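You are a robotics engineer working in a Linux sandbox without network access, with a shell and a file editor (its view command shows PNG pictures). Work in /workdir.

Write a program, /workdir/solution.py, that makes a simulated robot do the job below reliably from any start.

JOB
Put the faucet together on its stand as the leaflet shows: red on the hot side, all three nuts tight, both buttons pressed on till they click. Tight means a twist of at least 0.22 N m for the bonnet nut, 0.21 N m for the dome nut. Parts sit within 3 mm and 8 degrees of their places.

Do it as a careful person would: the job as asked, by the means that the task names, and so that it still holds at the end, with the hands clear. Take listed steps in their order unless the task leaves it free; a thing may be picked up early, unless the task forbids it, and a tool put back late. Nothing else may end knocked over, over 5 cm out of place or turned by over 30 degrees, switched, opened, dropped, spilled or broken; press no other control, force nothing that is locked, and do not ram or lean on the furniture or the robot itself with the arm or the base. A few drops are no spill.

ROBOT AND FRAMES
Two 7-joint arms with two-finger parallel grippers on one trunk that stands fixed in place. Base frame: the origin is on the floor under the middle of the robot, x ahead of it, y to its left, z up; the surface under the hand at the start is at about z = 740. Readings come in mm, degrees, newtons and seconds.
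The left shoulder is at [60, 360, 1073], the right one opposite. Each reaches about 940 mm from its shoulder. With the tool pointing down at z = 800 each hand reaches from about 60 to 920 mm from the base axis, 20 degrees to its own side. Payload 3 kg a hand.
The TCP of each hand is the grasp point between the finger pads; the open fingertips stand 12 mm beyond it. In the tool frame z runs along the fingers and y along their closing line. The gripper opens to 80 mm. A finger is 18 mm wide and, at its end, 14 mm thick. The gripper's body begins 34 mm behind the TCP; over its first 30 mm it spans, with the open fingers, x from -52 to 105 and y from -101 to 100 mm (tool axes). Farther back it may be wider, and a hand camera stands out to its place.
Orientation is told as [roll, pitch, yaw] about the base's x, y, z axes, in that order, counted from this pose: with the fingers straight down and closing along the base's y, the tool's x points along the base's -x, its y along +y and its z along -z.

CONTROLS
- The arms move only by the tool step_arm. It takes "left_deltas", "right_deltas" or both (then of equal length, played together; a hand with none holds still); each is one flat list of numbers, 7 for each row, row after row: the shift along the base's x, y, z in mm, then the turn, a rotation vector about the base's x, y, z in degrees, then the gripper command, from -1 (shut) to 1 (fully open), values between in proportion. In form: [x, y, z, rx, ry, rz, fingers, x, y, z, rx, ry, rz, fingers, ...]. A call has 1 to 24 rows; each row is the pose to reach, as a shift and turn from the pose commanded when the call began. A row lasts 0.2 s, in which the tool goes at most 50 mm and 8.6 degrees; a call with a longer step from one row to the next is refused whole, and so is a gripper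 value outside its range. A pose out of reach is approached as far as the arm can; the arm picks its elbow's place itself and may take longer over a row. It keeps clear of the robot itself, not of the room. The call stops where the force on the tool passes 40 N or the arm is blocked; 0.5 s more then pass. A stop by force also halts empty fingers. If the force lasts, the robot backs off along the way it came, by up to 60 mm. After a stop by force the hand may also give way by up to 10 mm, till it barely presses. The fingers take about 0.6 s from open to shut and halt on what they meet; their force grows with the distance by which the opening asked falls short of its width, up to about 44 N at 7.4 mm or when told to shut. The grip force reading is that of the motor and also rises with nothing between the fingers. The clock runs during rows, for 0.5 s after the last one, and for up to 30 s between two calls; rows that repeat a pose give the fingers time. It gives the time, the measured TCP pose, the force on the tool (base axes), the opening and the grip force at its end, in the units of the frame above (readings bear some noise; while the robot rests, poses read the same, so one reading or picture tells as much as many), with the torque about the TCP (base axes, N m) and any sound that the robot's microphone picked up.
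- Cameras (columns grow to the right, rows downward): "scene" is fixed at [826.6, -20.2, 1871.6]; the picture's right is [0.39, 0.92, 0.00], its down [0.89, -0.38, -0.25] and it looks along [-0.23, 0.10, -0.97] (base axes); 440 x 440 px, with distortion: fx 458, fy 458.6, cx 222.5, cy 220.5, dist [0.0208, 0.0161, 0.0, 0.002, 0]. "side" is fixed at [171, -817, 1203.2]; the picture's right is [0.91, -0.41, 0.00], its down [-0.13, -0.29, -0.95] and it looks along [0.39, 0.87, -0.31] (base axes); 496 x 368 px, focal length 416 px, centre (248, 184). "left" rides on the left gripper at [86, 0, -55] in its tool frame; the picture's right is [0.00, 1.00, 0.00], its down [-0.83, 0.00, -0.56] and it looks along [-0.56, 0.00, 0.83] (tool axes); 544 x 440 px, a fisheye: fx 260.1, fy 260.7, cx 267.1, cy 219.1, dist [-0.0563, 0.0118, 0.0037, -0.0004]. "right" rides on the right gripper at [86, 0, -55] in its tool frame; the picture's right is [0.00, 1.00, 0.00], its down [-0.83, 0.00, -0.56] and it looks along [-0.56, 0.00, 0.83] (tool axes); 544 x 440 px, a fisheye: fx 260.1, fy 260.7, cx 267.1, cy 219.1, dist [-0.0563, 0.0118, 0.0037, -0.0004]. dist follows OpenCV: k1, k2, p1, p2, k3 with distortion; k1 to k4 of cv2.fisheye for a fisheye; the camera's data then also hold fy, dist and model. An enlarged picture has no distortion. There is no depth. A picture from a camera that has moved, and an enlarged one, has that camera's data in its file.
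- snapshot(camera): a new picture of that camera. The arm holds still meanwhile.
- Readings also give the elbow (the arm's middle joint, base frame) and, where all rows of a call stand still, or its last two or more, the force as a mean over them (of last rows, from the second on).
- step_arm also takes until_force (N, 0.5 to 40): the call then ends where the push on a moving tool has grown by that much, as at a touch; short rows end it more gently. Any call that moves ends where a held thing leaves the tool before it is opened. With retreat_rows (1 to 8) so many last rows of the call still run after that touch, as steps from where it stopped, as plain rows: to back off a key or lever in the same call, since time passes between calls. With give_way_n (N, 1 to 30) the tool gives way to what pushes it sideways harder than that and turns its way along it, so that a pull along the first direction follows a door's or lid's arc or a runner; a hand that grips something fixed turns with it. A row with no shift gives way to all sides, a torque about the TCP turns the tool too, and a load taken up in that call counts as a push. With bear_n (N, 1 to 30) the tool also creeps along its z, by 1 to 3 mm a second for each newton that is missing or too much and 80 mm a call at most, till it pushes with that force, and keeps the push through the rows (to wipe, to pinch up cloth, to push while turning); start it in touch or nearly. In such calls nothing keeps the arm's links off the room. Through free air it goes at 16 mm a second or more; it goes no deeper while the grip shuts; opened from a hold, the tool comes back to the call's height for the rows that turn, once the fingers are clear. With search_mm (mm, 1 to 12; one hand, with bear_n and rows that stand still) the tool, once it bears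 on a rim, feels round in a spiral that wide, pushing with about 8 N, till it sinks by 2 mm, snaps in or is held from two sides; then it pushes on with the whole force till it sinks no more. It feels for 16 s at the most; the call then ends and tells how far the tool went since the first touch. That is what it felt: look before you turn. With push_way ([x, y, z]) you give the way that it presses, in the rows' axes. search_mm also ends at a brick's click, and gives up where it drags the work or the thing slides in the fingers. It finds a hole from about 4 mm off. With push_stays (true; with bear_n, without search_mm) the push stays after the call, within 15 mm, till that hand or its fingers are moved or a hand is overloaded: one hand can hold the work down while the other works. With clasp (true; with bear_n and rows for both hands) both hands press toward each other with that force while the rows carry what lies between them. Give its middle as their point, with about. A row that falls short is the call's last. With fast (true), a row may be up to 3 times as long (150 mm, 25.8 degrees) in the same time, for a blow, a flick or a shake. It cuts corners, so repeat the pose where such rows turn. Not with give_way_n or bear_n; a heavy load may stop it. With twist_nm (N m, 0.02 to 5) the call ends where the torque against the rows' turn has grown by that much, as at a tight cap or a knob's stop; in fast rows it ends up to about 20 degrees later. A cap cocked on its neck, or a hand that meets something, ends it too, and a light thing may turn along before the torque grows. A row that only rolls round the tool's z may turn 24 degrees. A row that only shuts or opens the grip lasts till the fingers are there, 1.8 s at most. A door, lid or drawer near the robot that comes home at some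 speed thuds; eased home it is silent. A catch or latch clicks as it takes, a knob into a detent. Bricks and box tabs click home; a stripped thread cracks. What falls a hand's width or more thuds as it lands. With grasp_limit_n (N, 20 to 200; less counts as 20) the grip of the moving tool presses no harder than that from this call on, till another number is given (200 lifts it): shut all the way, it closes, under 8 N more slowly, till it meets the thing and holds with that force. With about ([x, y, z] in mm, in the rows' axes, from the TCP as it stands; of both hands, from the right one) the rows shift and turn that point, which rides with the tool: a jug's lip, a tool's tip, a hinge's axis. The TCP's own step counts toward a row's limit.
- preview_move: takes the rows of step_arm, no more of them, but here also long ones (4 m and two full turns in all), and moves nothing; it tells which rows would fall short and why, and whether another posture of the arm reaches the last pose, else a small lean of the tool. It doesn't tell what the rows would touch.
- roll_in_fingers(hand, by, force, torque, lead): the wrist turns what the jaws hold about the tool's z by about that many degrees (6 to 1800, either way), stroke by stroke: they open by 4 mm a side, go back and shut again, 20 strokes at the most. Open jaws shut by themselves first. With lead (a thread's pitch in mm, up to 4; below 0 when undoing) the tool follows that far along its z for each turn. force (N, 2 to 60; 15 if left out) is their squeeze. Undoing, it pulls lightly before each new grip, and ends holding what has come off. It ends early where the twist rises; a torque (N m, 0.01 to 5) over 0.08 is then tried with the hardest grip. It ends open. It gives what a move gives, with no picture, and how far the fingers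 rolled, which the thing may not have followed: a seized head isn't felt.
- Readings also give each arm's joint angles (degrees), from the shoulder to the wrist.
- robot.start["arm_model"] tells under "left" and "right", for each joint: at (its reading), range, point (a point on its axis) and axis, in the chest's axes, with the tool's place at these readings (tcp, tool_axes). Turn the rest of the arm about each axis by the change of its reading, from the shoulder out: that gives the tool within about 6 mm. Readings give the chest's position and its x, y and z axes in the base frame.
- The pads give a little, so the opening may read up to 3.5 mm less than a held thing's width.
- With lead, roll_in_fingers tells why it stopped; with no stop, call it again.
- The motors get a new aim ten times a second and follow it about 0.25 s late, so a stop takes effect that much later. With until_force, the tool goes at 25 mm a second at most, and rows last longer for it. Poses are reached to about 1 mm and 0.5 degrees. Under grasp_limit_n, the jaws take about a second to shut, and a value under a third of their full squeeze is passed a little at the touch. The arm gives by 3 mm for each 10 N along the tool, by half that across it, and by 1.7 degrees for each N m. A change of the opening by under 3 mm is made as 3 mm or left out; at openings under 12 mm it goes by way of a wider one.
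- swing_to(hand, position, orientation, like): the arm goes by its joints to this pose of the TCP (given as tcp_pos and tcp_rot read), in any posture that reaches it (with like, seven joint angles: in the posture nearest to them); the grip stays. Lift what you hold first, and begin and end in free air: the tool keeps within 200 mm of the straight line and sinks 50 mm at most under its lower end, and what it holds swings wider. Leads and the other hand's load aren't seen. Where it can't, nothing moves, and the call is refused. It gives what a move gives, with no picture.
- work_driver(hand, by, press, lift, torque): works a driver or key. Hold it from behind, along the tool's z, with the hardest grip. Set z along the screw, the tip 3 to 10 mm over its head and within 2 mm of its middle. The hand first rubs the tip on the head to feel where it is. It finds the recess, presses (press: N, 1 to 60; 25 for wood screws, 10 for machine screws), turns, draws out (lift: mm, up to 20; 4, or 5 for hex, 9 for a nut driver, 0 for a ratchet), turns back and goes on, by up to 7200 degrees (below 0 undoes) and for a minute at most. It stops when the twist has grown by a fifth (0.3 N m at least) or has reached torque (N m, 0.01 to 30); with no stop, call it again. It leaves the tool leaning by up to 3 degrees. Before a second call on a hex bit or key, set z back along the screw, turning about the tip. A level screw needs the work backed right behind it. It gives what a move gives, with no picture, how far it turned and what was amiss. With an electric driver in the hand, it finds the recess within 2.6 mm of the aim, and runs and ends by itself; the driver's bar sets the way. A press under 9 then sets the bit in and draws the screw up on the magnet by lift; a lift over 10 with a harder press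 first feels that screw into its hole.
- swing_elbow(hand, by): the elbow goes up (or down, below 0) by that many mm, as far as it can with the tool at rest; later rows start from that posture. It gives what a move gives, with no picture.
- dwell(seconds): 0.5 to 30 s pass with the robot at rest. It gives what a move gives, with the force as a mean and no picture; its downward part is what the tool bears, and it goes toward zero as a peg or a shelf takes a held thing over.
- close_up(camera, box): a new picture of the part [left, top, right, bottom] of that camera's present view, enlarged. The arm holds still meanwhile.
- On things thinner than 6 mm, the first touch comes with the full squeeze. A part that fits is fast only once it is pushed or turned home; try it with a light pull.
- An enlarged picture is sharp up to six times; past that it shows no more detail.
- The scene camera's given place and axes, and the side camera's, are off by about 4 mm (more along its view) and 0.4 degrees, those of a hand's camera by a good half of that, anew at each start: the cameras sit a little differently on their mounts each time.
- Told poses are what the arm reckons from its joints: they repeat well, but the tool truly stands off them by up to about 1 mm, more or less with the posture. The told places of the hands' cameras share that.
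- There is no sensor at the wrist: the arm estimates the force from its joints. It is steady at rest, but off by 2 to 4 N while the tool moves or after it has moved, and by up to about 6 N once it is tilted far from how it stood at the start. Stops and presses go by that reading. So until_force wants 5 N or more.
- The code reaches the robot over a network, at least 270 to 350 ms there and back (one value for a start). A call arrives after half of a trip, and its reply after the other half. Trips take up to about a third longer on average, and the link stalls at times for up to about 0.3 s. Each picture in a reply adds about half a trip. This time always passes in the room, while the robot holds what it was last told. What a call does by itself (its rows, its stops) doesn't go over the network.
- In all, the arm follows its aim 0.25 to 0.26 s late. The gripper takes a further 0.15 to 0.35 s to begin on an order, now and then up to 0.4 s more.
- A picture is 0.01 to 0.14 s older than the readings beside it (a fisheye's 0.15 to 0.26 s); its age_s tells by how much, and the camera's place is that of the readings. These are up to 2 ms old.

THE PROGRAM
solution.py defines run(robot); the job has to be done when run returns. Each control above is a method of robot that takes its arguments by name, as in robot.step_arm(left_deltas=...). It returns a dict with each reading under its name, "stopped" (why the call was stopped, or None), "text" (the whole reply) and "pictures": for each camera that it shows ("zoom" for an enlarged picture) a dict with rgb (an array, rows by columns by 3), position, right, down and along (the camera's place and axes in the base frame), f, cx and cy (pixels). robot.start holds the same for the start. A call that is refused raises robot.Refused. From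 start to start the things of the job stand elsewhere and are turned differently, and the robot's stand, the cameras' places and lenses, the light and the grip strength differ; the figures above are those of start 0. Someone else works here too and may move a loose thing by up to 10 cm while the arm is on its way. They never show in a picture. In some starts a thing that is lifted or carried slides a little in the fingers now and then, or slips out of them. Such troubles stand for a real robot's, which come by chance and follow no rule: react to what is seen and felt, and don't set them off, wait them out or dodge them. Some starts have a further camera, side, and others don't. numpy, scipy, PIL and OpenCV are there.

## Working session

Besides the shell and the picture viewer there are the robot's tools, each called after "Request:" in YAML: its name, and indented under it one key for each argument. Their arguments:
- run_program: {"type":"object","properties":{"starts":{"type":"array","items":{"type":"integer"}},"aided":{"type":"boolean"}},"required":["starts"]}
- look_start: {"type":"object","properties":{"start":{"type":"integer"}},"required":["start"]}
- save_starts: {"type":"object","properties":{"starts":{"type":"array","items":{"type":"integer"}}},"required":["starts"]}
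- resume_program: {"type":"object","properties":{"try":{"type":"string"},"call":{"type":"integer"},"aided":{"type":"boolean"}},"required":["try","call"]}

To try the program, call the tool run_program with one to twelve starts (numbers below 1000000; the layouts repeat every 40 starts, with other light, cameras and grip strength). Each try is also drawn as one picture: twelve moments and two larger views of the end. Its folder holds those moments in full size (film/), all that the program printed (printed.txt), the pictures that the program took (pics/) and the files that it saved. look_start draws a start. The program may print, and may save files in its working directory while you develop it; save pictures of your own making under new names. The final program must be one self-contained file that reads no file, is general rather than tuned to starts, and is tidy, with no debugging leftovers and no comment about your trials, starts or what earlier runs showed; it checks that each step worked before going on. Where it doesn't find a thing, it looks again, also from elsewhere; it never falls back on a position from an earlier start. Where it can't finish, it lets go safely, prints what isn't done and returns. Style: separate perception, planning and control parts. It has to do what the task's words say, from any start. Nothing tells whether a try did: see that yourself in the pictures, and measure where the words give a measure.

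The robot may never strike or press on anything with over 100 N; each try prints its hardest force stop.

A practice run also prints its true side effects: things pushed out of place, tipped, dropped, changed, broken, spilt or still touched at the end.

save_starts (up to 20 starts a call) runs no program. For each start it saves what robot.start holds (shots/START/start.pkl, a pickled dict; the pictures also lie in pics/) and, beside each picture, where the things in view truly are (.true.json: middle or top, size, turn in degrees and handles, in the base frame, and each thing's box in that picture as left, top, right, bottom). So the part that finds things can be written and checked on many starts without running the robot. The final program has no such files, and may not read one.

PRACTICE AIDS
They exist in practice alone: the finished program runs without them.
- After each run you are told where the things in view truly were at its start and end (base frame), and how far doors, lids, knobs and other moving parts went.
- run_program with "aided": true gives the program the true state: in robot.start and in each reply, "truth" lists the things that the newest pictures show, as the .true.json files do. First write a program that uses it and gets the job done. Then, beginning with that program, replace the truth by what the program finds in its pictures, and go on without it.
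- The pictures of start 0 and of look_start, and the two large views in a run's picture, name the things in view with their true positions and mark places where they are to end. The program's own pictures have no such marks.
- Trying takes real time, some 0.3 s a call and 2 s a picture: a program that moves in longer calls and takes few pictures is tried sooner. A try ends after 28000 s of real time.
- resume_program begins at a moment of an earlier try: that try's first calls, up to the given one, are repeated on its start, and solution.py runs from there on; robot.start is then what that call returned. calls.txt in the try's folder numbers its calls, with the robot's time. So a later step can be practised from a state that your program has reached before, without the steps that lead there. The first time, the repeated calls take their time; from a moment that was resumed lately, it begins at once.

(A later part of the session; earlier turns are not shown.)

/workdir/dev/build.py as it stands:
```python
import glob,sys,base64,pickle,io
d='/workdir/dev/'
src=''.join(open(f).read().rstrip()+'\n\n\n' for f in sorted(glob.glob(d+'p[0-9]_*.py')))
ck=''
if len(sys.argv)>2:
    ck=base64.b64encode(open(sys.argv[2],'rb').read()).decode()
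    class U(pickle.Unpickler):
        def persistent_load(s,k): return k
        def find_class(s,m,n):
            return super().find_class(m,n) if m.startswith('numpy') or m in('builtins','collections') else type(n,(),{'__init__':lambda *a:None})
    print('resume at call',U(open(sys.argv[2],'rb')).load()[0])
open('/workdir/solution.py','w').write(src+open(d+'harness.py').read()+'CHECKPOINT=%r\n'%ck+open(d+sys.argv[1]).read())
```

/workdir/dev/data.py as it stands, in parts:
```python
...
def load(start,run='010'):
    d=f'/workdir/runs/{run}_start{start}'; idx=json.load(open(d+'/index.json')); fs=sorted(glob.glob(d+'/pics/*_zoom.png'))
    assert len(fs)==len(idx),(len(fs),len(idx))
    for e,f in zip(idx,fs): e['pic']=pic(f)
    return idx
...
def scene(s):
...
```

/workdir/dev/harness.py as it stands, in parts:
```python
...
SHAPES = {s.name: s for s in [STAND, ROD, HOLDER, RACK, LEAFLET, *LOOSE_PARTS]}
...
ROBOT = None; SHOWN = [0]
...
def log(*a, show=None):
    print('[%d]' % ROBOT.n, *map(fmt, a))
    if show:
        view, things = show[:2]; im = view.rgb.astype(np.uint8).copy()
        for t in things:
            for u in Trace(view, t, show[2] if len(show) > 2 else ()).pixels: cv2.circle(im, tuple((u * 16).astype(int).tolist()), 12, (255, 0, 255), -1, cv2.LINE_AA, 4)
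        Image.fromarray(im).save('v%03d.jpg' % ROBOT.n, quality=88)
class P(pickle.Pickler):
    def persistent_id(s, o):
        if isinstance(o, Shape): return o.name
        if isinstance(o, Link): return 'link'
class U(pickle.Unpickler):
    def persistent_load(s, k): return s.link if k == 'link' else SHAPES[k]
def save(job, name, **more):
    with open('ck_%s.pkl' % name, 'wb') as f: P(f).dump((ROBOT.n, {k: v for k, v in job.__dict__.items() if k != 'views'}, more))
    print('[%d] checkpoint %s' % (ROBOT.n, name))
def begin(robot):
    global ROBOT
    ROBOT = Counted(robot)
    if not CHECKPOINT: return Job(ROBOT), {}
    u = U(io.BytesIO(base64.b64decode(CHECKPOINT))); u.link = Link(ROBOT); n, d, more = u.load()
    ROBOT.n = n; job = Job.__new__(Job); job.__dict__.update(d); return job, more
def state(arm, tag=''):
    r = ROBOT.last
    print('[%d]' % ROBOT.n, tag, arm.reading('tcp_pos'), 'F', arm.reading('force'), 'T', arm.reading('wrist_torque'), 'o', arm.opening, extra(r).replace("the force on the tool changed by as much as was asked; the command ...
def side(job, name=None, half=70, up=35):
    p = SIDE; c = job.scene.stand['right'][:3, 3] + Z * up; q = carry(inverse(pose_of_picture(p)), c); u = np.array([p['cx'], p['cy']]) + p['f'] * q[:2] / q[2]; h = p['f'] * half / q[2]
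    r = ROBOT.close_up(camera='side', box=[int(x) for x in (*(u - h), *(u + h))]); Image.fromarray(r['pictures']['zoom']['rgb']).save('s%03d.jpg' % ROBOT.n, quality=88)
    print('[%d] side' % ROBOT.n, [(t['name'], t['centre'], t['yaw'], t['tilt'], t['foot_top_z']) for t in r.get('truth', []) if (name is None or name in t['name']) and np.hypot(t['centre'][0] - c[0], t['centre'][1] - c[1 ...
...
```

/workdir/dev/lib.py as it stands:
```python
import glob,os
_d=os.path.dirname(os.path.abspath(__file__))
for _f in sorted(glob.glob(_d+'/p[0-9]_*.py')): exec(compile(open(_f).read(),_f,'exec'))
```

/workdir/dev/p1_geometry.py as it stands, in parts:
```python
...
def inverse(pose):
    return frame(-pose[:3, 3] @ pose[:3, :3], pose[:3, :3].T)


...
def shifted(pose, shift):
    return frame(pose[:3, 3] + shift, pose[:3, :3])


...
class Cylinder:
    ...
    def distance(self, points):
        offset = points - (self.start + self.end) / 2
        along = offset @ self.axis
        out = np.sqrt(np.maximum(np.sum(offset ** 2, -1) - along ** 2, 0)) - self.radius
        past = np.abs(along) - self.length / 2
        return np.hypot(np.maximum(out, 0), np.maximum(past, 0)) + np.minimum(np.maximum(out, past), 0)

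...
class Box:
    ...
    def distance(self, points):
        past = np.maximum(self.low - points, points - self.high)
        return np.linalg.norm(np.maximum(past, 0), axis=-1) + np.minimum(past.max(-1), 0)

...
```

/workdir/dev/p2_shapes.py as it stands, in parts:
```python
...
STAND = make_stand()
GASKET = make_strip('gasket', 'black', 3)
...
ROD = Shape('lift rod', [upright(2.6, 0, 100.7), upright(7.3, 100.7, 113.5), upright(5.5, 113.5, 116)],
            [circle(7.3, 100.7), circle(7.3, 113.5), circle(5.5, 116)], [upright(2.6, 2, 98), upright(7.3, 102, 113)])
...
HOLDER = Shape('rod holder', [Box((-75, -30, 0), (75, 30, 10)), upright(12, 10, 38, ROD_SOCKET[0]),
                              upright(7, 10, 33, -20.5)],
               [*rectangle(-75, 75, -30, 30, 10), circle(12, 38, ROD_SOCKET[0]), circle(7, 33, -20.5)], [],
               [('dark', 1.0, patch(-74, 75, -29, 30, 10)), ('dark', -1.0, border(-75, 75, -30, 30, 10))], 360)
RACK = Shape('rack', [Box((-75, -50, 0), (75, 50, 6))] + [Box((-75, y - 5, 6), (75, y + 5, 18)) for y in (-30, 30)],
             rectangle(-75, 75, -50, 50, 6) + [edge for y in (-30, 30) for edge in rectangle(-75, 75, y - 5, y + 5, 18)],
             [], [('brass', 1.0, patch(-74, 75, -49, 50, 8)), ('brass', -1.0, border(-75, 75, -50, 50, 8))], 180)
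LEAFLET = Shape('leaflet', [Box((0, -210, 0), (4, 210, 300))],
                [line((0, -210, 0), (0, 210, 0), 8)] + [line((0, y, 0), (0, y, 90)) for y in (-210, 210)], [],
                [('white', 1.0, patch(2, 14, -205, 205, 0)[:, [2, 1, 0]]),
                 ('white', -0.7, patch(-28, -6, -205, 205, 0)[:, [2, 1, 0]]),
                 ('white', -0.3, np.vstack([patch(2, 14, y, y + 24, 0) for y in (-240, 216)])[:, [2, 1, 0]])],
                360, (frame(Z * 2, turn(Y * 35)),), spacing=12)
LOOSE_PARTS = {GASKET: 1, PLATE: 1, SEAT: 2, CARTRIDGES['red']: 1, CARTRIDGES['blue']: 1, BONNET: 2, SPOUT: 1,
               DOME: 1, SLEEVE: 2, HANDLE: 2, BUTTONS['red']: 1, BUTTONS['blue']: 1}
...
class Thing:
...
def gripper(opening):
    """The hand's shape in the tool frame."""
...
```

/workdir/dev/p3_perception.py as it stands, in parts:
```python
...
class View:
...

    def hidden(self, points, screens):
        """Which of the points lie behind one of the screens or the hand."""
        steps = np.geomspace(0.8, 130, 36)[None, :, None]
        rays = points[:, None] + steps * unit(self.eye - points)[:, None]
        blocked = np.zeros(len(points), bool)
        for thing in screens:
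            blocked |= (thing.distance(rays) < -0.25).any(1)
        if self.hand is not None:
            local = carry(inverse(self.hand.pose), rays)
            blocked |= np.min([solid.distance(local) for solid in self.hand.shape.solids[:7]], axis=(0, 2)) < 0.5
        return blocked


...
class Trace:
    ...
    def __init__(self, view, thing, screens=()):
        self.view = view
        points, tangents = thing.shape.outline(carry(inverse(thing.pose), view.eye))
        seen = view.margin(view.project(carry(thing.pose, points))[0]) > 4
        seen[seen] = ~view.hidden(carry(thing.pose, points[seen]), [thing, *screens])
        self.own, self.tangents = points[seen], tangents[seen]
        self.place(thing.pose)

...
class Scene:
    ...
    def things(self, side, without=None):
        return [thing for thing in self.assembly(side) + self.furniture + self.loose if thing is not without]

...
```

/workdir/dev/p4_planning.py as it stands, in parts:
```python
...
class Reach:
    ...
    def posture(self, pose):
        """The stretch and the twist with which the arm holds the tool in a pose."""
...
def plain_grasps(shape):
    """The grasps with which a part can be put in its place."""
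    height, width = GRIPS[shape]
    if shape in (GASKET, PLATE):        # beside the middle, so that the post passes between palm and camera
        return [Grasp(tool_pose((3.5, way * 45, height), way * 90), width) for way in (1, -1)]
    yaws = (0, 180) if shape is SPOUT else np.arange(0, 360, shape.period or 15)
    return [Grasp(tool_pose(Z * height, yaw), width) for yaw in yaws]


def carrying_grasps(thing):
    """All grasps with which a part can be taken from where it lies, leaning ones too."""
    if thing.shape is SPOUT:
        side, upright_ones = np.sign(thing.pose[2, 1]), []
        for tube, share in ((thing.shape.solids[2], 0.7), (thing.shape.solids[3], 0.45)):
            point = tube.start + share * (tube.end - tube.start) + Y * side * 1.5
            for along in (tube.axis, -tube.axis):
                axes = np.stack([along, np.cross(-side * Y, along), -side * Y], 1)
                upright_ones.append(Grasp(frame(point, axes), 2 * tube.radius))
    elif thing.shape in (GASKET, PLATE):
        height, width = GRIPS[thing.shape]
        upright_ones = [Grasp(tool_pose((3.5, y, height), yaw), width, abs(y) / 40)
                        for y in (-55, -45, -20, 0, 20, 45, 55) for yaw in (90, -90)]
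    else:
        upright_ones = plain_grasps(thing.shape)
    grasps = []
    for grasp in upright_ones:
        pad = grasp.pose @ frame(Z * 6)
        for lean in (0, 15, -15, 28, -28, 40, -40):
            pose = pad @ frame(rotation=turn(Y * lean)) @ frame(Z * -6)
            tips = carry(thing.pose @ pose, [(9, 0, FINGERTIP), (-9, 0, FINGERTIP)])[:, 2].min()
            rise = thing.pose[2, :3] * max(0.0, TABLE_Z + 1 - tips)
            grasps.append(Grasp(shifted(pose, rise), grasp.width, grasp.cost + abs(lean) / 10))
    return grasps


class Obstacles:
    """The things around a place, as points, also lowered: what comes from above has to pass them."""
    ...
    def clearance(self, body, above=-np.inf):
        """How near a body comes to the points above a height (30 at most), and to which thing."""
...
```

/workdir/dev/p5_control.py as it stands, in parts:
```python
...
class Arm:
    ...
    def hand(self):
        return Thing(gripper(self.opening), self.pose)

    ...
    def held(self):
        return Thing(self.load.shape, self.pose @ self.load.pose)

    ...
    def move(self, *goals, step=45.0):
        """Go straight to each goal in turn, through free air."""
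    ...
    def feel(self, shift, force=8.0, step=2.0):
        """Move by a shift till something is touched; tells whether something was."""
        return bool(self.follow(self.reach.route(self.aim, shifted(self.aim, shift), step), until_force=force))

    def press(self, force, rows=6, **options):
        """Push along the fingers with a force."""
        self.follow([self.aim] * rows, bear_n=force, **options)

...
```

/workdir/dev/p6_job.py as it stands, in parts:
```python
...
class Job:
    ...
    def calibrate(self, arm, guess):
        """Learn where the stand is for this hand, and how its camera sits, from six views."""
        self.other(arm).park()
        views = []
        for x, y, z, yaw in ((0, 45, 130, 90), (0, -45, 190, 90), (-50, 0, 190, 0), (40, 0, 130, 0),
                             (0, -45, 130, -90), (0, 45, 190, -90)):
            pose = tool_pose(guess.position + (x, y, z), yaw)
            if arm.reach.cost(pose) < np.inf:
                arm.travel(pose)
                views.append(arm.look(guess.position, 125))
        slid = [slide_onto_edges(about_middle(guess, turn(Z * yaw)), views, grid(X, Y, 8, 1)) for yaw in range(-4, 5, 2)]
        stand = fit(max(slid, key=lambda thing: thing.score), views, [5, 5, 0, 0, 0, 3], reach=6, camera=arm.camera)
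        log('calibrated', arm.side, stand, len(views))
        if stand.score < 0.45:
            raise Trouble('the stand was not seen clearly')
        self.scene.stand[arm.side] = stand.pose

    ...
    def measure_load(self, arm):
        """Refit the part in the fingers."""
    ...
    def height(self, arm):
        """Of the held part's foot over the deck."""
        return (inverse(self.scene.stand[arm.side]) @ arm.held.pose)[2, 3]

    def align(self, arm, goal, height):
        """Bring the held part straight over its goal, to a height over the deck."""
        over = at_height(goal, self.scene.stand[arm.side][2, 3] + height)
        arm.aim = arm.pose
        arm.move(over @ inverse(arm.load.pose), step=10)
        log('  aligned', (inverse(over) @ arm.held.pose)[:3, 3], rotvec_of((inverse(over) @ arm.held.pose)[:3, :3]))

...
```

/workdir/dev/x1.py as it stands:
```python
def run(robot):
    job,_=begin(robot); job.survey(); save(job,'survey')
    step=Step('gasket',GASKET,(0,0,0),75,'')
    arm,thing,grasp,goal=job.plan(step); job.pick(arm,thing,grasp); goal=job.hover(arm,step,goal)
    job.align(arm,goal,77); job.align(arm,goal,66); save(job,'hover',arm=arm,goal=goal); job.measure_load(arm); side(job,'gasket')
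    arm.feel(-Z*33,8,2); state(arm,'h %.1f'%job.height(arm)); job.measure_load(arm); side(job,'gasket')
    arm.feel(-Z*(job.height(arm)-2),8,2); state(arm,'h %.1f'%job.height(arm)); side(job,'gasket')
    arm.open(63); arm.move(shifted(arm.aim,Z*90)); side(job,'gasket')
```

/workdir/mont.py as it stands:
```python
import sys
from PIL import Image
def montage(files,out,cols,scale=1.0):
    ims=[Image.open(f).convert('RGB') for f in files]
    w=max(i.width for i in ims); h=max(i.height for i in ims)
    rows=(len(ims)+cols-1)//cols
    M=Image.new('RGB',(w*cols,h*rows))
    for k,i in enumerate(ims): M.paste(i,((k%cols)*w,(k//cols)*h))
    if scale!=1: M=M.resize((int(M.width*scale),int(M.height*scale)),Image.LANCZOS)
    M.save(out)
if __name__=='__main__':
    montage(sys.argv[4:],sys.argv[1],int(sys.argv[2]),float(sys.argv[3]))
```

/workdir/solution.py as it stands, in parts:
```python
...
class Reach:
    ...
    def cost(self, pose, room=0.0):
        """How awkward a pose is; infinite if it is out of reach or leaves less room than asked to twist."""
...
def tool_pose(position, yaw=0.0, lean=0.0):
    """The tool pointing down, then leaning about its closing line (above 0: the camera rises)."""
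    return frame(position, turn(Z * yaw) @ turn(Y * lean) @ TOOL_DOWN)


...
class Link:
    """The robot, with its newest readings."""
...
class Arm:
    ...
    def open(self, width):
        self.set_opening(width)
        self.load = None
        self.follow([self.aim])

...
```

```bash
cd /workdir/dev; python - <<'E'
s=open('harness.py').read()
s=s.replace("        if isinstance(o, Link): return 'link'\n","        if isinstance(o, Link): return 'link'\n        if isinstance(o, type) and o.__module__ == Link.__module__: return 'class ' + o.__name__\n")
s=s.replace("return s.link if k == 'link' else SHAPES[k]","return s.link if k == 'link' else globals()[k[6:]] if k.startswith('class ') else SHAPES[k]")
s=s.replace("with open('ck_%s.pkl' % name, 'wb') as f: P(f)","with open('ck_%s_%d.pkl' % (name, ROBOT.n), 'wb') as f: P(f)")
open('harness.py','w').write(s)
open('build.py','w').write('''import glob,sys,base64
d='/workdir/dev/'
src=''.join(open(f).read().rstrip()+'\\n\\n\\n' for f in sorted(glob.glob(d+'p[0-9]_*.py')))
ck=''
if len(sys.argv)>2:
    f=glob.glob('/workdir/runs/%s_*/ck_%s_*.pkl'%(sys.argv[2],sys.argv[3]))[0]; print(f)
    ck=base64.b64encode(open(f,'rb').read()).decode()
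open('/workdir/solution.py','w').write(src+open(d+'harness.py').read()+'CHECKPOINT=%r\\n'%ck+open(d+sys.argv[1]).read())
''')
s=open('p6_job.py').read()
a=s.index("        for x, y, z, yaw in ((0, 45"); b=s.index("            if arm.reach.cost(pose) < np.inf:")
s=s[:a]+'''        for x, y, z, yaw in ((-50, 0, 190, 0), (40, 0, 130, 0), (0, -20, 130, 90), (0, 50, 190, 90),
                             (-40, 0, 130, 175), (20, 20, 190, 175)):
            pose = tool_pose(guess.position + (x, y * arm.outward, z), -yaw * arm.outward)
'''+s[b:]
open('p6_job.py','w').write(s)
E
python build.py x1.py
```

```text
(no output)
```

Request:
run_program:
  starts: [0]
  aided: true

```text
start 0: the program crashed; ended at 79 s after 44 calls; force stops 0; side effects: none; picture: runs/012_start0/film.png
truly, at the start (base frame, mm): deck gasket middle [729.0, 328.0, 759.0], turned -94.0 degrees; deck plate middle [539.0, 391.0, 747.0], turned 46.0 degrees; valve seat middle [673.0, 426.0, 745.0], turned 22.0 degrees; red cartridge middle [468.0, 116.0, 770.0], turned -121.0 degrees; trim sleeve middle [666.0, -260.0, 755.0], turned 88.0 degrees; faucet handle middle [392.0, -95.0, 752.0], turned -36.0 degrees; valve seat middle [560.0, 262.0, 745.0], turned 29.0 degrees; blue cartridge middle [645.0, -94.0, 770.0], turned 158.0 degrees; trim sleeve middle [747.0, -335.0, 755.0], turned 8.0 degrees; faucet handle middle [585.0, -205.0, 752.0], turned 114.0 degrees; faucet spout middle [720.0, 98.0, 753.0], turned 54.0 degrees; lift rod middle [815.0, -111.0, 810.0], turned -61.0 degrees; bonnet nut middle [387.0, 250.0, 748.0], turned -113.0 degrees; red index button middle [513.0, 84.0, 745.0], turned 154.0 degrees; bonnet nut middle [830.0, 103.0, 748.0], turned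 -7.0 degrees; blue index button middle [443.0, 40.0, 745.0], turned 124.0 degrees
truly, at the end (base frame, mm): deck gasket middle [729.0, 328.0, 759.0], turned -94.0 degrees; deck plate middle [539.0, 391.0, 747.0], turned 46.0 degrees; valve seat middle [673.0, 426.0, 745.0], turned 22.0 degrees; red cartridge middle [468.0, 116.0, 770.0], turned -121.0 degrees; trim sleeve middle [666.0, -260.0, 755.0], turned 88.0 degrees; faucet handle middle [392.0, -95.0, 752.0], turned -36.0 degrees; valve seat middle [560.0, 262.0, 745.0], turned 29.0 degrees; blue cartridge middle [645.0, -94.0, 770.0], turned 158.0 degrees; trim sleeve middle [747.0, -335.0, 755.0], turned 8.0 degrees; faucet handle middle [585.0, -205.0, 752.0], turned 114.0 degrees; faucet spout middle [720.0, 98.0, 753.0], turned 54.0 degrees; lift rod middle [815.0, -111.0, 810.0], turned -61.0 degrees; bonnet nut middle [387.0, 250.0, 748.0], turned -113.0 degrees; red index button middle [513.0, 84.0, 745.0], turned 154.0 degrees; bonnet nut middle [830.0, 103.0, 748.0], turned -7.0 degrees; blue index button middle [443.0, 40.0, 745.0], turned 124.0 degrees
[30] calibrated right stand@[624.1  49.8 790. ] y-0.3 t0.0 s0.84 6
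[44] calibrated left stand@[624.6  50.6 790. ] y0.1 t0.0 s0.87 6
[44] survey; missing [] 3
[44] checkpoint survey
[44] plans []
Traceback (most recent call last):
  File "solution.py", line 1338, in run
    arm,thing,grasp,goal=job.plan(step); job.pick(arm,thing,grasp); goal=job.hover(arm,step,goal)
    ^^^^^^^^^^^^^^^^^^^^
TypeError: cannot unpack non-iterable NoneType object
```

```bash
cd /workdir/dev; cat > off.py <<'E'
from viz import *
import lib,pickle,glob,data
np.set_printoptions(precision=2,suppress=True,linewidth=200)
SHAPES={s.name:s for s in [STAND,ROD,HOLDER,RACK,LEAFLET,*LOOSE_PARTS]}
class U(pickle.Unpickler):
    def persistent_load(s,k): return None if k=='link' else getattr(lib,k[6:]) if k.startswith('class ') else SHAPES[k]
def ck(run,name):
    n,d,more=U(open(glob.glob('/workdir/runs/%s*/ck_%s_*.pkl'%(run,name))[0],'rb')).load()
    job=Job.__new__(Job); job.__dict__.update(d); return job,more
lib.log=lambda *a,**k: print(*a)
E
cat > t13.py <<'E'
from off import *
job,_=ck('012','survey'); arm=job.arms[0]
th=[t for t in job.scene.loose if t.shape is GASKET][0]; things=job.scene.things('left',th); O=Obstacles(things,th.position)
for g in plain_grasps(GASKET):
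    T=th.pose@g.pose; c=O.clearance(Thing(gripper(67),T)); print(arm.reach.posture(T),c[0],c[1].shape.name)
    T=job.scene.stand['left']@g.pose; c=Obstacles(things,T[:3,3]).clearance(Thing(gripper(64),T)); print('  ',arm.reach.posture(T),c[0],c[1].shape.name)
E
python t13.py
```

```text
(np.float64(586.3180825981323), np.float64(130.49528814194917)) 1.1731401769226864 rack
   (np.float64(542.6550664242392), np.float64(160.04235312833288)) -4.000000000000114 stand
(np.float64(585.3158944882575), np.float64(-41.66143647371911)) 0.8123261812075986 rack
   (np.float64(585.4214278851254), np.float64(-12.961818842743298)) -4.000000000000114 stand
```

```bash
cd /workdir/dev; sed -i 's/(3.5, way \* 45, height)/(3.5, way * 48, height)/; s/for y in (-55, -45, -20, 0, 20, 45, 55)/for y in (-60, -48, -24, 0, 24, 48, 60)/' p4_planning.py; sed -i "s/GASKET,(0,0,0)/GASKET,(0,0,6)/; s/job.survey(); save(job,'survey')//" x1.py; python build.py x1.py 012 survey
```

```text
/workdir/runs/012_start0/ck_survey_44.pkl
```

Request:
resume_program:
  try: "012_start0"
  call: 44
  aided: true

```text
start 0: the program ran to its end; ended at 112 s after 26 calls; force stops 0; side effects: none; picture: runs/013_start0/film.png
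truly, at the start (base frame, mm): deck gasket middle [729.0, 328.0, 759.0], turned -94.0 degrees; deck plate middle [539.0, 391.0, 747.0], turned 46.0 degrees; valve seat middle [673.0, 426.0, 745.0], turned 22.0 degrees; red cartridge middle [468.0, 116.0, 770.0], turned -121.0 degrees; trim sleeve middle [666.0, -260.0, 755.0], turned 88.0 degrees; faucet handle middle [392.0, -95.0, 752.0], turned -36.0 degrees; valve seat middle [560.0, 262.0, 745.0], turned 29.0 degrees; blue cartridge middle [645.0, -94.0, 770.0], turned 158.0 degrees; trim sleeve middle [747.0, -335.0, 755.0], turned 8.0 degrees; faucet handle middle [585.0, -205.0, 752.0], turned 114.0 degrees; faucet spout middle [720.0, 98.0, 753.0], turned 54.0 degrees; lift rod middle [815.0, -111.0, 810.0], turned -61.0 degrees; bonnet nut middle [387.0, 250.0, 748.0], turned -113.0 degrees; red index button middle [513.0, 84.0, 745.0], turned 154.0 degrees; bonnet nut middle [830.0, 103.0, 748.0], turned -7.0 degrees; blue index button middle [443.0, 40.0, 745.0], turned 124.0 degrees
truly, at the end (base frame, mm): deck gasket middle [628.0, 50.0, 852.0], turned -90.0 degrees; deck plate middle [539.0, 391.0, 747.0], turned 46.0 degrees; valve seat middle [673.0, 426.0, 745.0], turned 22.0 degrees; red cartridge middle [468.0, 116.0, 770.0], turned -121.0 degrees; trim sleeve middle [666.0, -260.0, 755.0], turned 88.0 degrees; faucet handle middle [392.0, -95.0, 752.0], turned -36.0 degrees; valve seat middle [560.0, 262.0, 745.0], turned 29.0 degrees; blue cartridge middle [645.0, -94.0, 770.0], turned 158.0 degrees; trim sleeve middle [747.0, -335.0, 755.0], turned 8.0 degrees; faucet handle middle [585.0, -205.0, 752.0], turned 114.0 degrees; faucet spout middle [720.0, 98.0, 753.0], turned 54.0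 degrees; lift rod middle [815.0, -111.0, 810.0], turned -61.0 degrees; bonnet nut middle [387.0, 250.0, 748.0], turned -113.0 degrees; red index button middle [513.0, 84.0, 745.0], turned 154.0 degrees; bonnet nut middle [830.0, 103.0, 748.0], turned -7.0 degrees; blue index button middle [443.0, 40.0, 745.0], turned 124.0 degrees
[44] plans [(np.float64(8.6), 'left')]
[47]   locate gasket@[724.5 329.2 758.2] y-3.4 t0.7 s0.85 moved [0.67 0.09 0.03]
[49]   locate gasket@[724.6 329.1 758.3] y-3.5 t1.0 s0.78 moved [ 0.07 -0.08  0.11]
[52]   gripped 53.70 43.7 [ 0.22 -0.15 -0.47]
[53]   in hand gasket@[724.7 329.1 758.5] y-3.6 t0.7 s0.67 shift [-0.02  0.3  -0.08] turn [0.32 0.03 0.12]
[57]   in hand gasket@[624.7  50.8 871.1] y-0.1 t0.4 s0.79 shift [0.27 0.31 0.3 ] turn [ 0.48  0.02 -0.05]
[58]   stand stand@[624.7  50.8 790. ] y0.1 t0.0 s0.14 [ 0.05  0.15 -0.  ]
[59]   aligned [-0.15  0.49 -0.47] [0.02 0.1  0.28]
[60]   aligned [-0.55 -0.11  0.63] [0.02 0.1  0.28]
[60] checkpoint hover
[61]   in hand gasket@[624.1  50.3 856.4] y0.4 t0.3 s0.83 shift [-0.23  0.03  0.19] turn [ 0.17 -0.01 -0.  ]
[62] side [('deck gasket', [628.0, 50.0, 858.0], -90.0, 0, [856.0, 859.0])]
[63] h 61.3 [627.9   2.3 859.8] F [ 0.  -0.3  1.3] T [-0.12 -0.13  0.29] o 53.7 stopped in row 6 (left hand): F
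[64]   in hand gasket@[624.5  50.5 851.6] y0.5 t0.6 s0.74 shift [ 0.31  0.09 -0.25] turn [0.07 0.14 0.06]
[65] side [('deck gasket', [628.0, 50.0, 853.0], -90.0, 1, [850.0, 855.0])]
[66] h 60.9 [627.7   2.2 859.5] F [-1.6 -0.4  0.8] T [-0.11 -0.28  0.18] o 53.7 stopped in row 4 (left hand): F
[67] side [('deck gasket', [628.0, 50.0, 852.0], -90.0, 1, [850.0, 855.0])]
[70] side [('deck gasket', [628.0, 50.0, 852.0], -90.0, 1, [850.0, 855.0])]
```

```bash
cd /workdir/runs/013_start0; python ../../mont.py /tmp/m1.png 3 1.2 v061.jpg v064.jpg v058.jpg s062.jpg s065.jpg s070.jpg
```

```text
(no output)
```

View /tmp/m1.png

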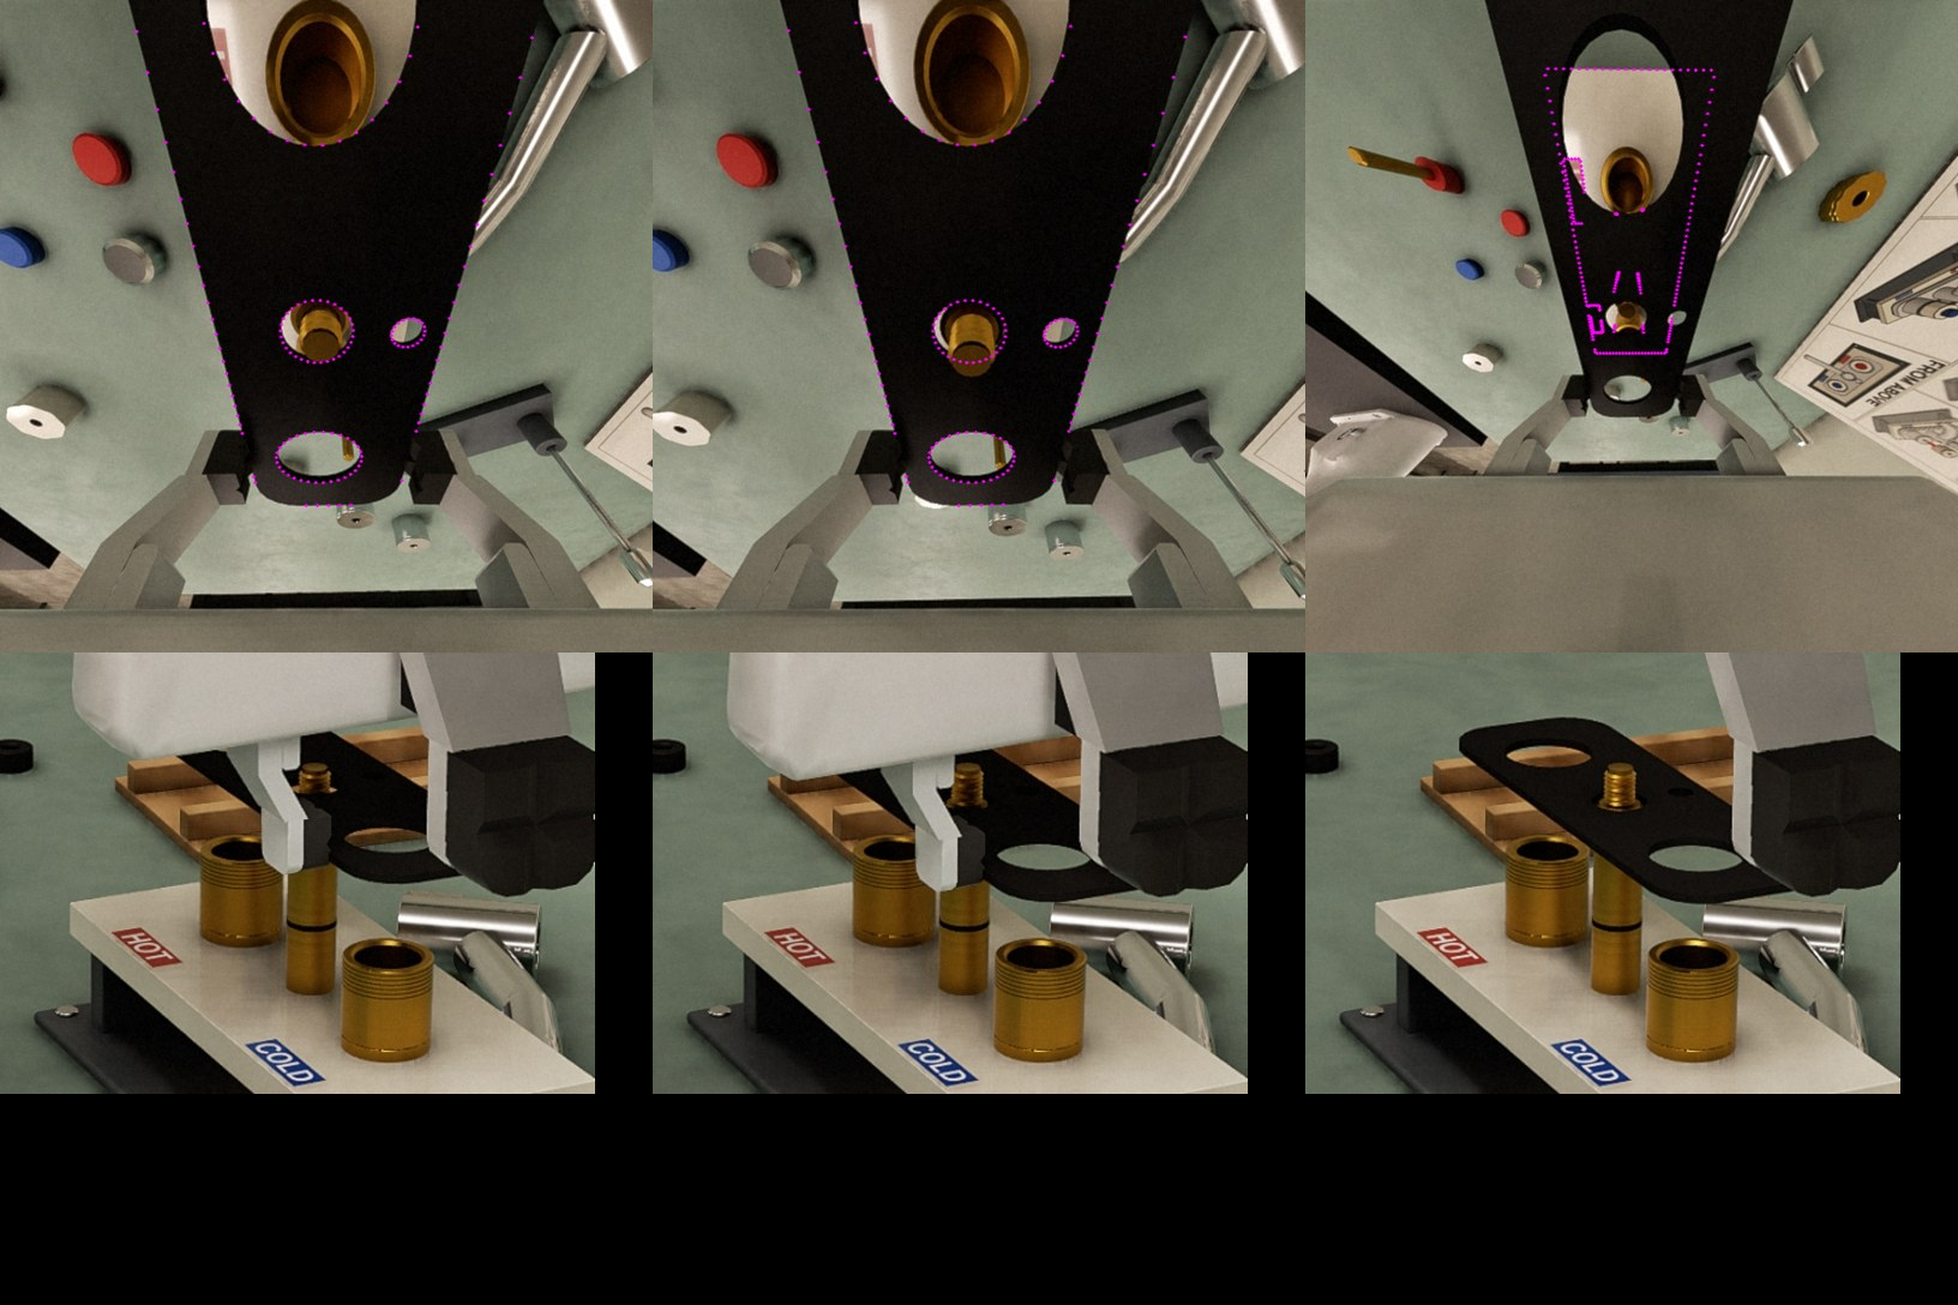

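```bash
cd /workdir/dev; cat > x2.py <<'E'
def run(robot):
    job,m=begin(robot); arm,goal=m['arm'],m['goal']; job.measure_load(arm)
    for dx,dy in [(0.5,0),(1,0),(0.5,.6),(0.5,-.6),(-.5,0),(0,.7),(0,-.7),(0.3,0)]:
        job.align(arm,shifted(goal,(dx,dy,0)),66)
        arm.feel(-Z*12,7,1.5); rel=inverse(job.scene.stand[arm.side])@arm.held.pose; state(arm,'%s h %s'%((dx,dy),rel[:3,3])); arm.move(shifted(arm.aim,Z*(67-rel[2,3])),step=4)
    job.align(arm,goal,63)
    arm.press(8,search_mm=2); state(arm,'search h %.1f'%job.height(arm)); job.measure_load(arm); side(job,'gasket')
E
python - <<'E'
s=open('p3_perception.py').read()
s=s.replace('''    def hidden(self, points, screens):
        """Which of the points lie behind one of the screens or the hand."""''','''    def hidden(self, points, screens, owner=None):
        """Which of the points lie behind one of the screens, the thing that they belong to, or the hand."""''')
s=s.replace('''        for thing in screens:
            blocked |= (thing.distance(rays) < -0.25).any(1)
''','''        for thing in screens:
            blocked |= (thing.distance(rays) < 0.05 * steps[..., 0] - 0.5).any(1)
        if owner is not None:
            blocked |= (owner.distance(rays) < -0.25).any(1)
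''')
s=s.replace("points[seen]), [thing, *screens])","points[seen]), screens, thing)")
open('p3_perception.py','w').write(s)
s=open('p6_job.py').read()
s=s.replace("        log('  aligned'","        0 and log('  aligned'")
open('p6_job.py','w').write(s)
E
python build.py x2.py 013 hover
```

```text
/workdir/runs/013_start0/ck_hover_60.pkl
```

Request:
resume_program:
  try: "013_start0"
  call: 60
  aided: true

```text
start 0: the program crashed; ended at 133 s after 19 calls; force stops 0; side effects: fc gasket is still touched; picture: runs/014_start0/film.png
truly, at the start (base frame, mm): deck gasket middle [729.0, 328.0, 759.0], turned -94.0 degrees; deck plate middle [539.0, 391.0, 747.0], turned 46.0 degrees; valve seat middle [673.0, 426.0, 745.0], turned 22.0 degrees; red cartridge middle [468.0, 116.0, 770.0], turned -121.0 degrees; trim sleeve middle [666.0, -260.0, 755.0], turned 88.0 degrees; faucet handle middle [392.0, -95.0, 752.0], turned -36.0 degrees; valve seat middle [560.0, 262.0, 745.0], turned 29.0 degrees; blue cartridge middle [645.0, -94.0, 770.0], turned 158.0 degrees; trim sleeve middle [747.0, -335.0, 755.0], turned 8.0 degrees; faucet handle middle [585.0, -205.0, 752.0], turned 114.0 degrees; faucet spout middle [720.0, 98.0, 753.0], turned 54.0 degrees; lift rod middle [815.0, -111.0, 810.0], turned -61.0 degrees; bonnet nut middle [387.0, 250.0, 748.0], turned -113.0 degrees; red index button middle [513.0, 84.0, 745.0], turned 154.0 degrees; bonnet nut middle [830.0, 103.0, 748.0], turned -7.0 degrees; blue index button middle [443.0, 40.0, 745.0], turned 124.0 degrees
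truly, at the end (base frame, mm): deck gasket middle [629.0, 50.0, 853.0], turned -90.0 degrees; deck plate middle [539.0, 391.0, 747.0], turned 46.0 degrees; valve seat middle [673.0, 426.0, 745.0], turned 22.0 degrees; red cartridge middle [468.0, 116.0, 770.0], turned -121.0 degrees; trim sleeve middle [666.0, -260.0, 755.0], turned 88.0 degrees; faucet handle middle [392.0, -95.0, 752.0], turned -36.0 degrees; valve seat middle [560.0, 262.0, 745.0], turned 29.0 degrees; blue cartridge middle [645.0, -94.0, 770.0], turned 158.0 degrees; trim sleeve middle [747.0, -335.0, 755.0], turned 8.0 degrees; faucet handle middle [585.0, -205.0, 752.0], turned 114.0 degrees; faucet spout middle [720.0, 98.0, 753.0], turned 54.0 degrees; lift rod middle [815.0, -111.0, 810.0], turned -61.0 degrees; bonnet nut middle [387.0, 250.0, 748.0], turned -113.0 degrees; red index button middle [513.0, 84.0, 745.0], turned 154.0 degrees; bonnet nut middle [830.0, 103.0, 748.0], turned -7.0 degrees; blue index button middle [443.0, 40.0, 745.0], turned 124.0 degrees
[61]   in hand gasket@[624.   50.6 856.4] y0.3 t0.4 s0.81 shift [ 0.19 -0.31  0.06] turn [ 0.33 -0.04  0.02]
[63] (0.5, 0) h [ 1.03 -0.06 60.56] [628.8   2.3 859.1] F [-0.3 -0.3  1.3] T [-0.11 -0.11  0.3 ] o 53.7 stopped in row 8 (left hand): F
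[66] (1, 0) h [ 0.89 -0.   61.78] [629.1   2.4 860.4] F [ 0.2 -1.3  0.3] T [-0.01 -0.13  0.12] o 53.7 stopped in row 6 (left hand): F
[69] (0.5, 0.6) h [ 0.58  1.09 62.92] [628.6   3.4 861.1] F [-0.3 -1.2  0.8] T [-0.03 -0.11  0.18] o 53.7 stopped in row 5 (left hand): F
[72] (0.5, -0.6) h [ 0.75 -0.78 63.08] [628.9   1.6 861.6] F [-0.2 -0.1  1.3] T [-0.07 -0.24  0.17] o 53.7 stopped in row 6 (left hand): F
[75] (-0.5, 0) h [-1.07 -0.95 63.05] [627.1   1.4 861.4] F [0.3 1.  0.9] T [-0.23 -0.09  0.09] o 53.7 stopped in row 7 (left hand): F
[78] (0, 0.7) h [ 0.45  0.42 61.98] [628.3   2.8 860.6] F [-1.  -0.9  1.5] T [-0.07 -0.3   0.05] o 53.7 stopped in row 6 (left hand): F
Traceback (most recent call last):
  File "solution.py", line 1341, in run
    arm.feel(-Z*12,7,1.5); rel=inverse(job.scene.stand[arm.side])@arm.held.pose; state(arm,'%s h %s'%((dx,dy),rel[:3,3])); arm.move(shifted(arm.aim,Z*(67-rel[2,3])),step=4)
                                                                                                                           ~~~~~~~~^^^^^^^^^^^^^^^^^^^^^^^^^^^^^^^^^^^^^^^^^
  File "solution.py", line 1062, in move
    raise Trouble(f'the {self.side} arm fell short of a pose ({stopped or "out of reach"})')
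<run_path>.Trouble: the left arm fell short of a pose (out of reach)
```

```bash
cd /workdir/dev; cat > x2.py <<'E'
def run(robot):
    job,m=begin(robot); arm,goal=m['arm'],m['goal']; job.measure_load(arm)
    def rep(t): rel=inverse(job.scene.stand[arm.side])@arm.held.pose; state(arm,'%s h %s'%(t,rel[:3,3]))
    job.align(arm,shifted(goal,(.4,0,0)),64); rep('al')
    arm.press(5); rep('p5'); job.measure_load(arm)
    arm.press(8,search_mm=2); rep('search'); job.measure_load(arm); side(job,'gasket',40,50)
    arm.press(12,12); rep('p12'); job.measure_load(arm); side(job,'gasket',40,50)
E
python build.py x2.py 013 hover
```

```text
/workdir/runs/013_start0/ck_hover_60.pkl
```

Request:
resume_program:
  try: "013_start0"
  call: 60
  aided: true

```text
start 0: the program ran to its end; ended at 126 s after 10 calls; force stops 0; side effects: fc gasket is still touched; picture: runs/015_start0/film.png
truly, at the start (base frame, mm): deck gasket middle [729.0, 328.0, 759.0], turned -94.0 degrees; deck plate middle [539.0, 391.0, 747.0], turned 46.0 degrees; valve seat middle [673.0, 426.0, 745.0], turned 22.0 degrees; red cartridge middle [468.0, 116.0, 770.0], turned -121.0 degrees; trim sleeve middle [666.0, -260.0, 755.0], turned 88.0 degrees; faucet handle middle [392.0, -95.0, 752.0], turned -36.0 degrees; valve seat middle [560.0, 262.0, 745.0], turned 29.0 degrees; blue cartridge middle [645.0, -94.0, 770.0], turned 158.0 degrees; trim sleeve middle [747.0, -335.0, 755.0], turned 8.0 degrees; faucet handle middle [585.0, -205.0, 752.0], turned 114.0 degrees; faucet spout middle [720.0, 98.0, 753.0], turned 54.0 degrees; lift rod middle [815.0, -111.0, 810.0], turned -61.0 degrees; bonnet nut middle [387.0, 250.0, 748.0], turned -113.0 degrees; red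 index button middle [513.0, 84.0, 745.0], turned 154.0 degrees; bonnet nut middle [830.0, 103.0, 748.0], turned -7.0 degrees; blue index button middle [443.0, 40.0, 745.0], turned 124.0 degrees
truly, at the end (base frame, mm): deck gasket middle [629.0, 50.0, 848.0], turned -93.0 degrees; deck plate middle [539.0, 391.0, 747.0], turned 46.0 degrees; valve seat middle [673.0, 426.0, 745.0], turned 22.0 degrees; red cartridge middle [468.0, 116.0, 770.0], turned -121.0 degrees; trim sleeve middle [666.0, -260.0, 755.0], turned 88.0 degrees; faucet handle middle [392.0, -95.0, 752.0], turned -36.0 degrees; valve seat middle [560.0, 262.0, 745.0], turned 29.0 degrees; blue cartridge middle [645.0, -94.0, 770.0], turned 158.0 degrees; trim sleeve middle [747.0, -335.0, 755.0], turned 8.0 degrees; faucet handle middle [585.0, -205.0, 752.0], turned 114.0 degrees; faucet spout middle [720.0, 98.0, 753.0], turned 54.0 degrees; lift rod middle [815.0, -111.0, 810.0], turned -61.0 degrees; bonnet nut middle [387.0, 250.0, 748.0], turned -113.0 degrees; red index button middle [513.0, 84.0, 745.0], turned 154.0 degrees; bonnet nut middle [830.0, 103.0, 748.0], turned -7.0 degrees; blue index button middle [443.0, 40.0, 745.0], turned 124.0 degrees
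[61]   in hand gasket@[624.   50.6 856.4] y0.3 t0.4 s0.80 shift [ 0.19 -0.31  0.06] turn [ 0.33 -0.04  0.02]
[62] al h [ 0.83 -0.07 64.08] [628.6   2.3 862.7] F [-0.7  0.   0.4] T [-0.11 -0.17  0.18] o 53.7 
[63] p5 h [ 1.05  0.07 61.33] [628.9   2.4 859.7] F [-0.8  0.6  5.2] T [ 0.06 -0.08  0.23] o 53.7 
[64]   in hand gasket@[625.7  50.6 851.4] y-0.1 t0.6 s0.73 shift [-0.1   0.03  0.01] turn [0.06 0.08 0.01]
[65] search h [ 0.32  0.06 55.5 ] [625.6   2.3 853.4] F [-0.5  0.2  1.7] T [-0.01 -0.27  0.21] o 53.7 the left tool went since the first touch: [-3.3, 0.1, -6.1] | stopped in row 6 (left hand): it sank and bears again, or is held from two sides; the commanded pose is now the measured one
[66]   in hand gasket@[624.8  50.5 847.2] y-3.0 t2.6 s0.82 shift [-0.39  0.   -0.39] turn [-0.06  1.53 -0.04]
[67] side [('deck gasket', [629.0, 50.0, 848.0], -93.0, 3, [843.0, 854.0])]
[68] p12 h [ 0.49  0.03 56.53] [625.9   2.4 852.1] F [-3.2  1.6 10.8] T [ 0.25 -0.22  0.29] o 53.7 
[69]   in hand gasket@[625.   50.6 846.8] y-2.9 t4.0 s0.82 shift [-0.08 -0.05  0.16] turn [ 0.    0.56 -0.02]
[70] side [('deck gasket', [629.0, 50.0, 848.0], -93.0, 4, [840.0, 856.0])]
```

```bash
cd /workdir/runs/015_start0; python ../../mont.py /tmp/m1.png 3 1.2 s067.jpg s070.jpg v069.jpg ../005_start0/stand_side.png ../005_start0/stand_front.png ../005_start0/stand_top.png
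```

```text
(no output)
```

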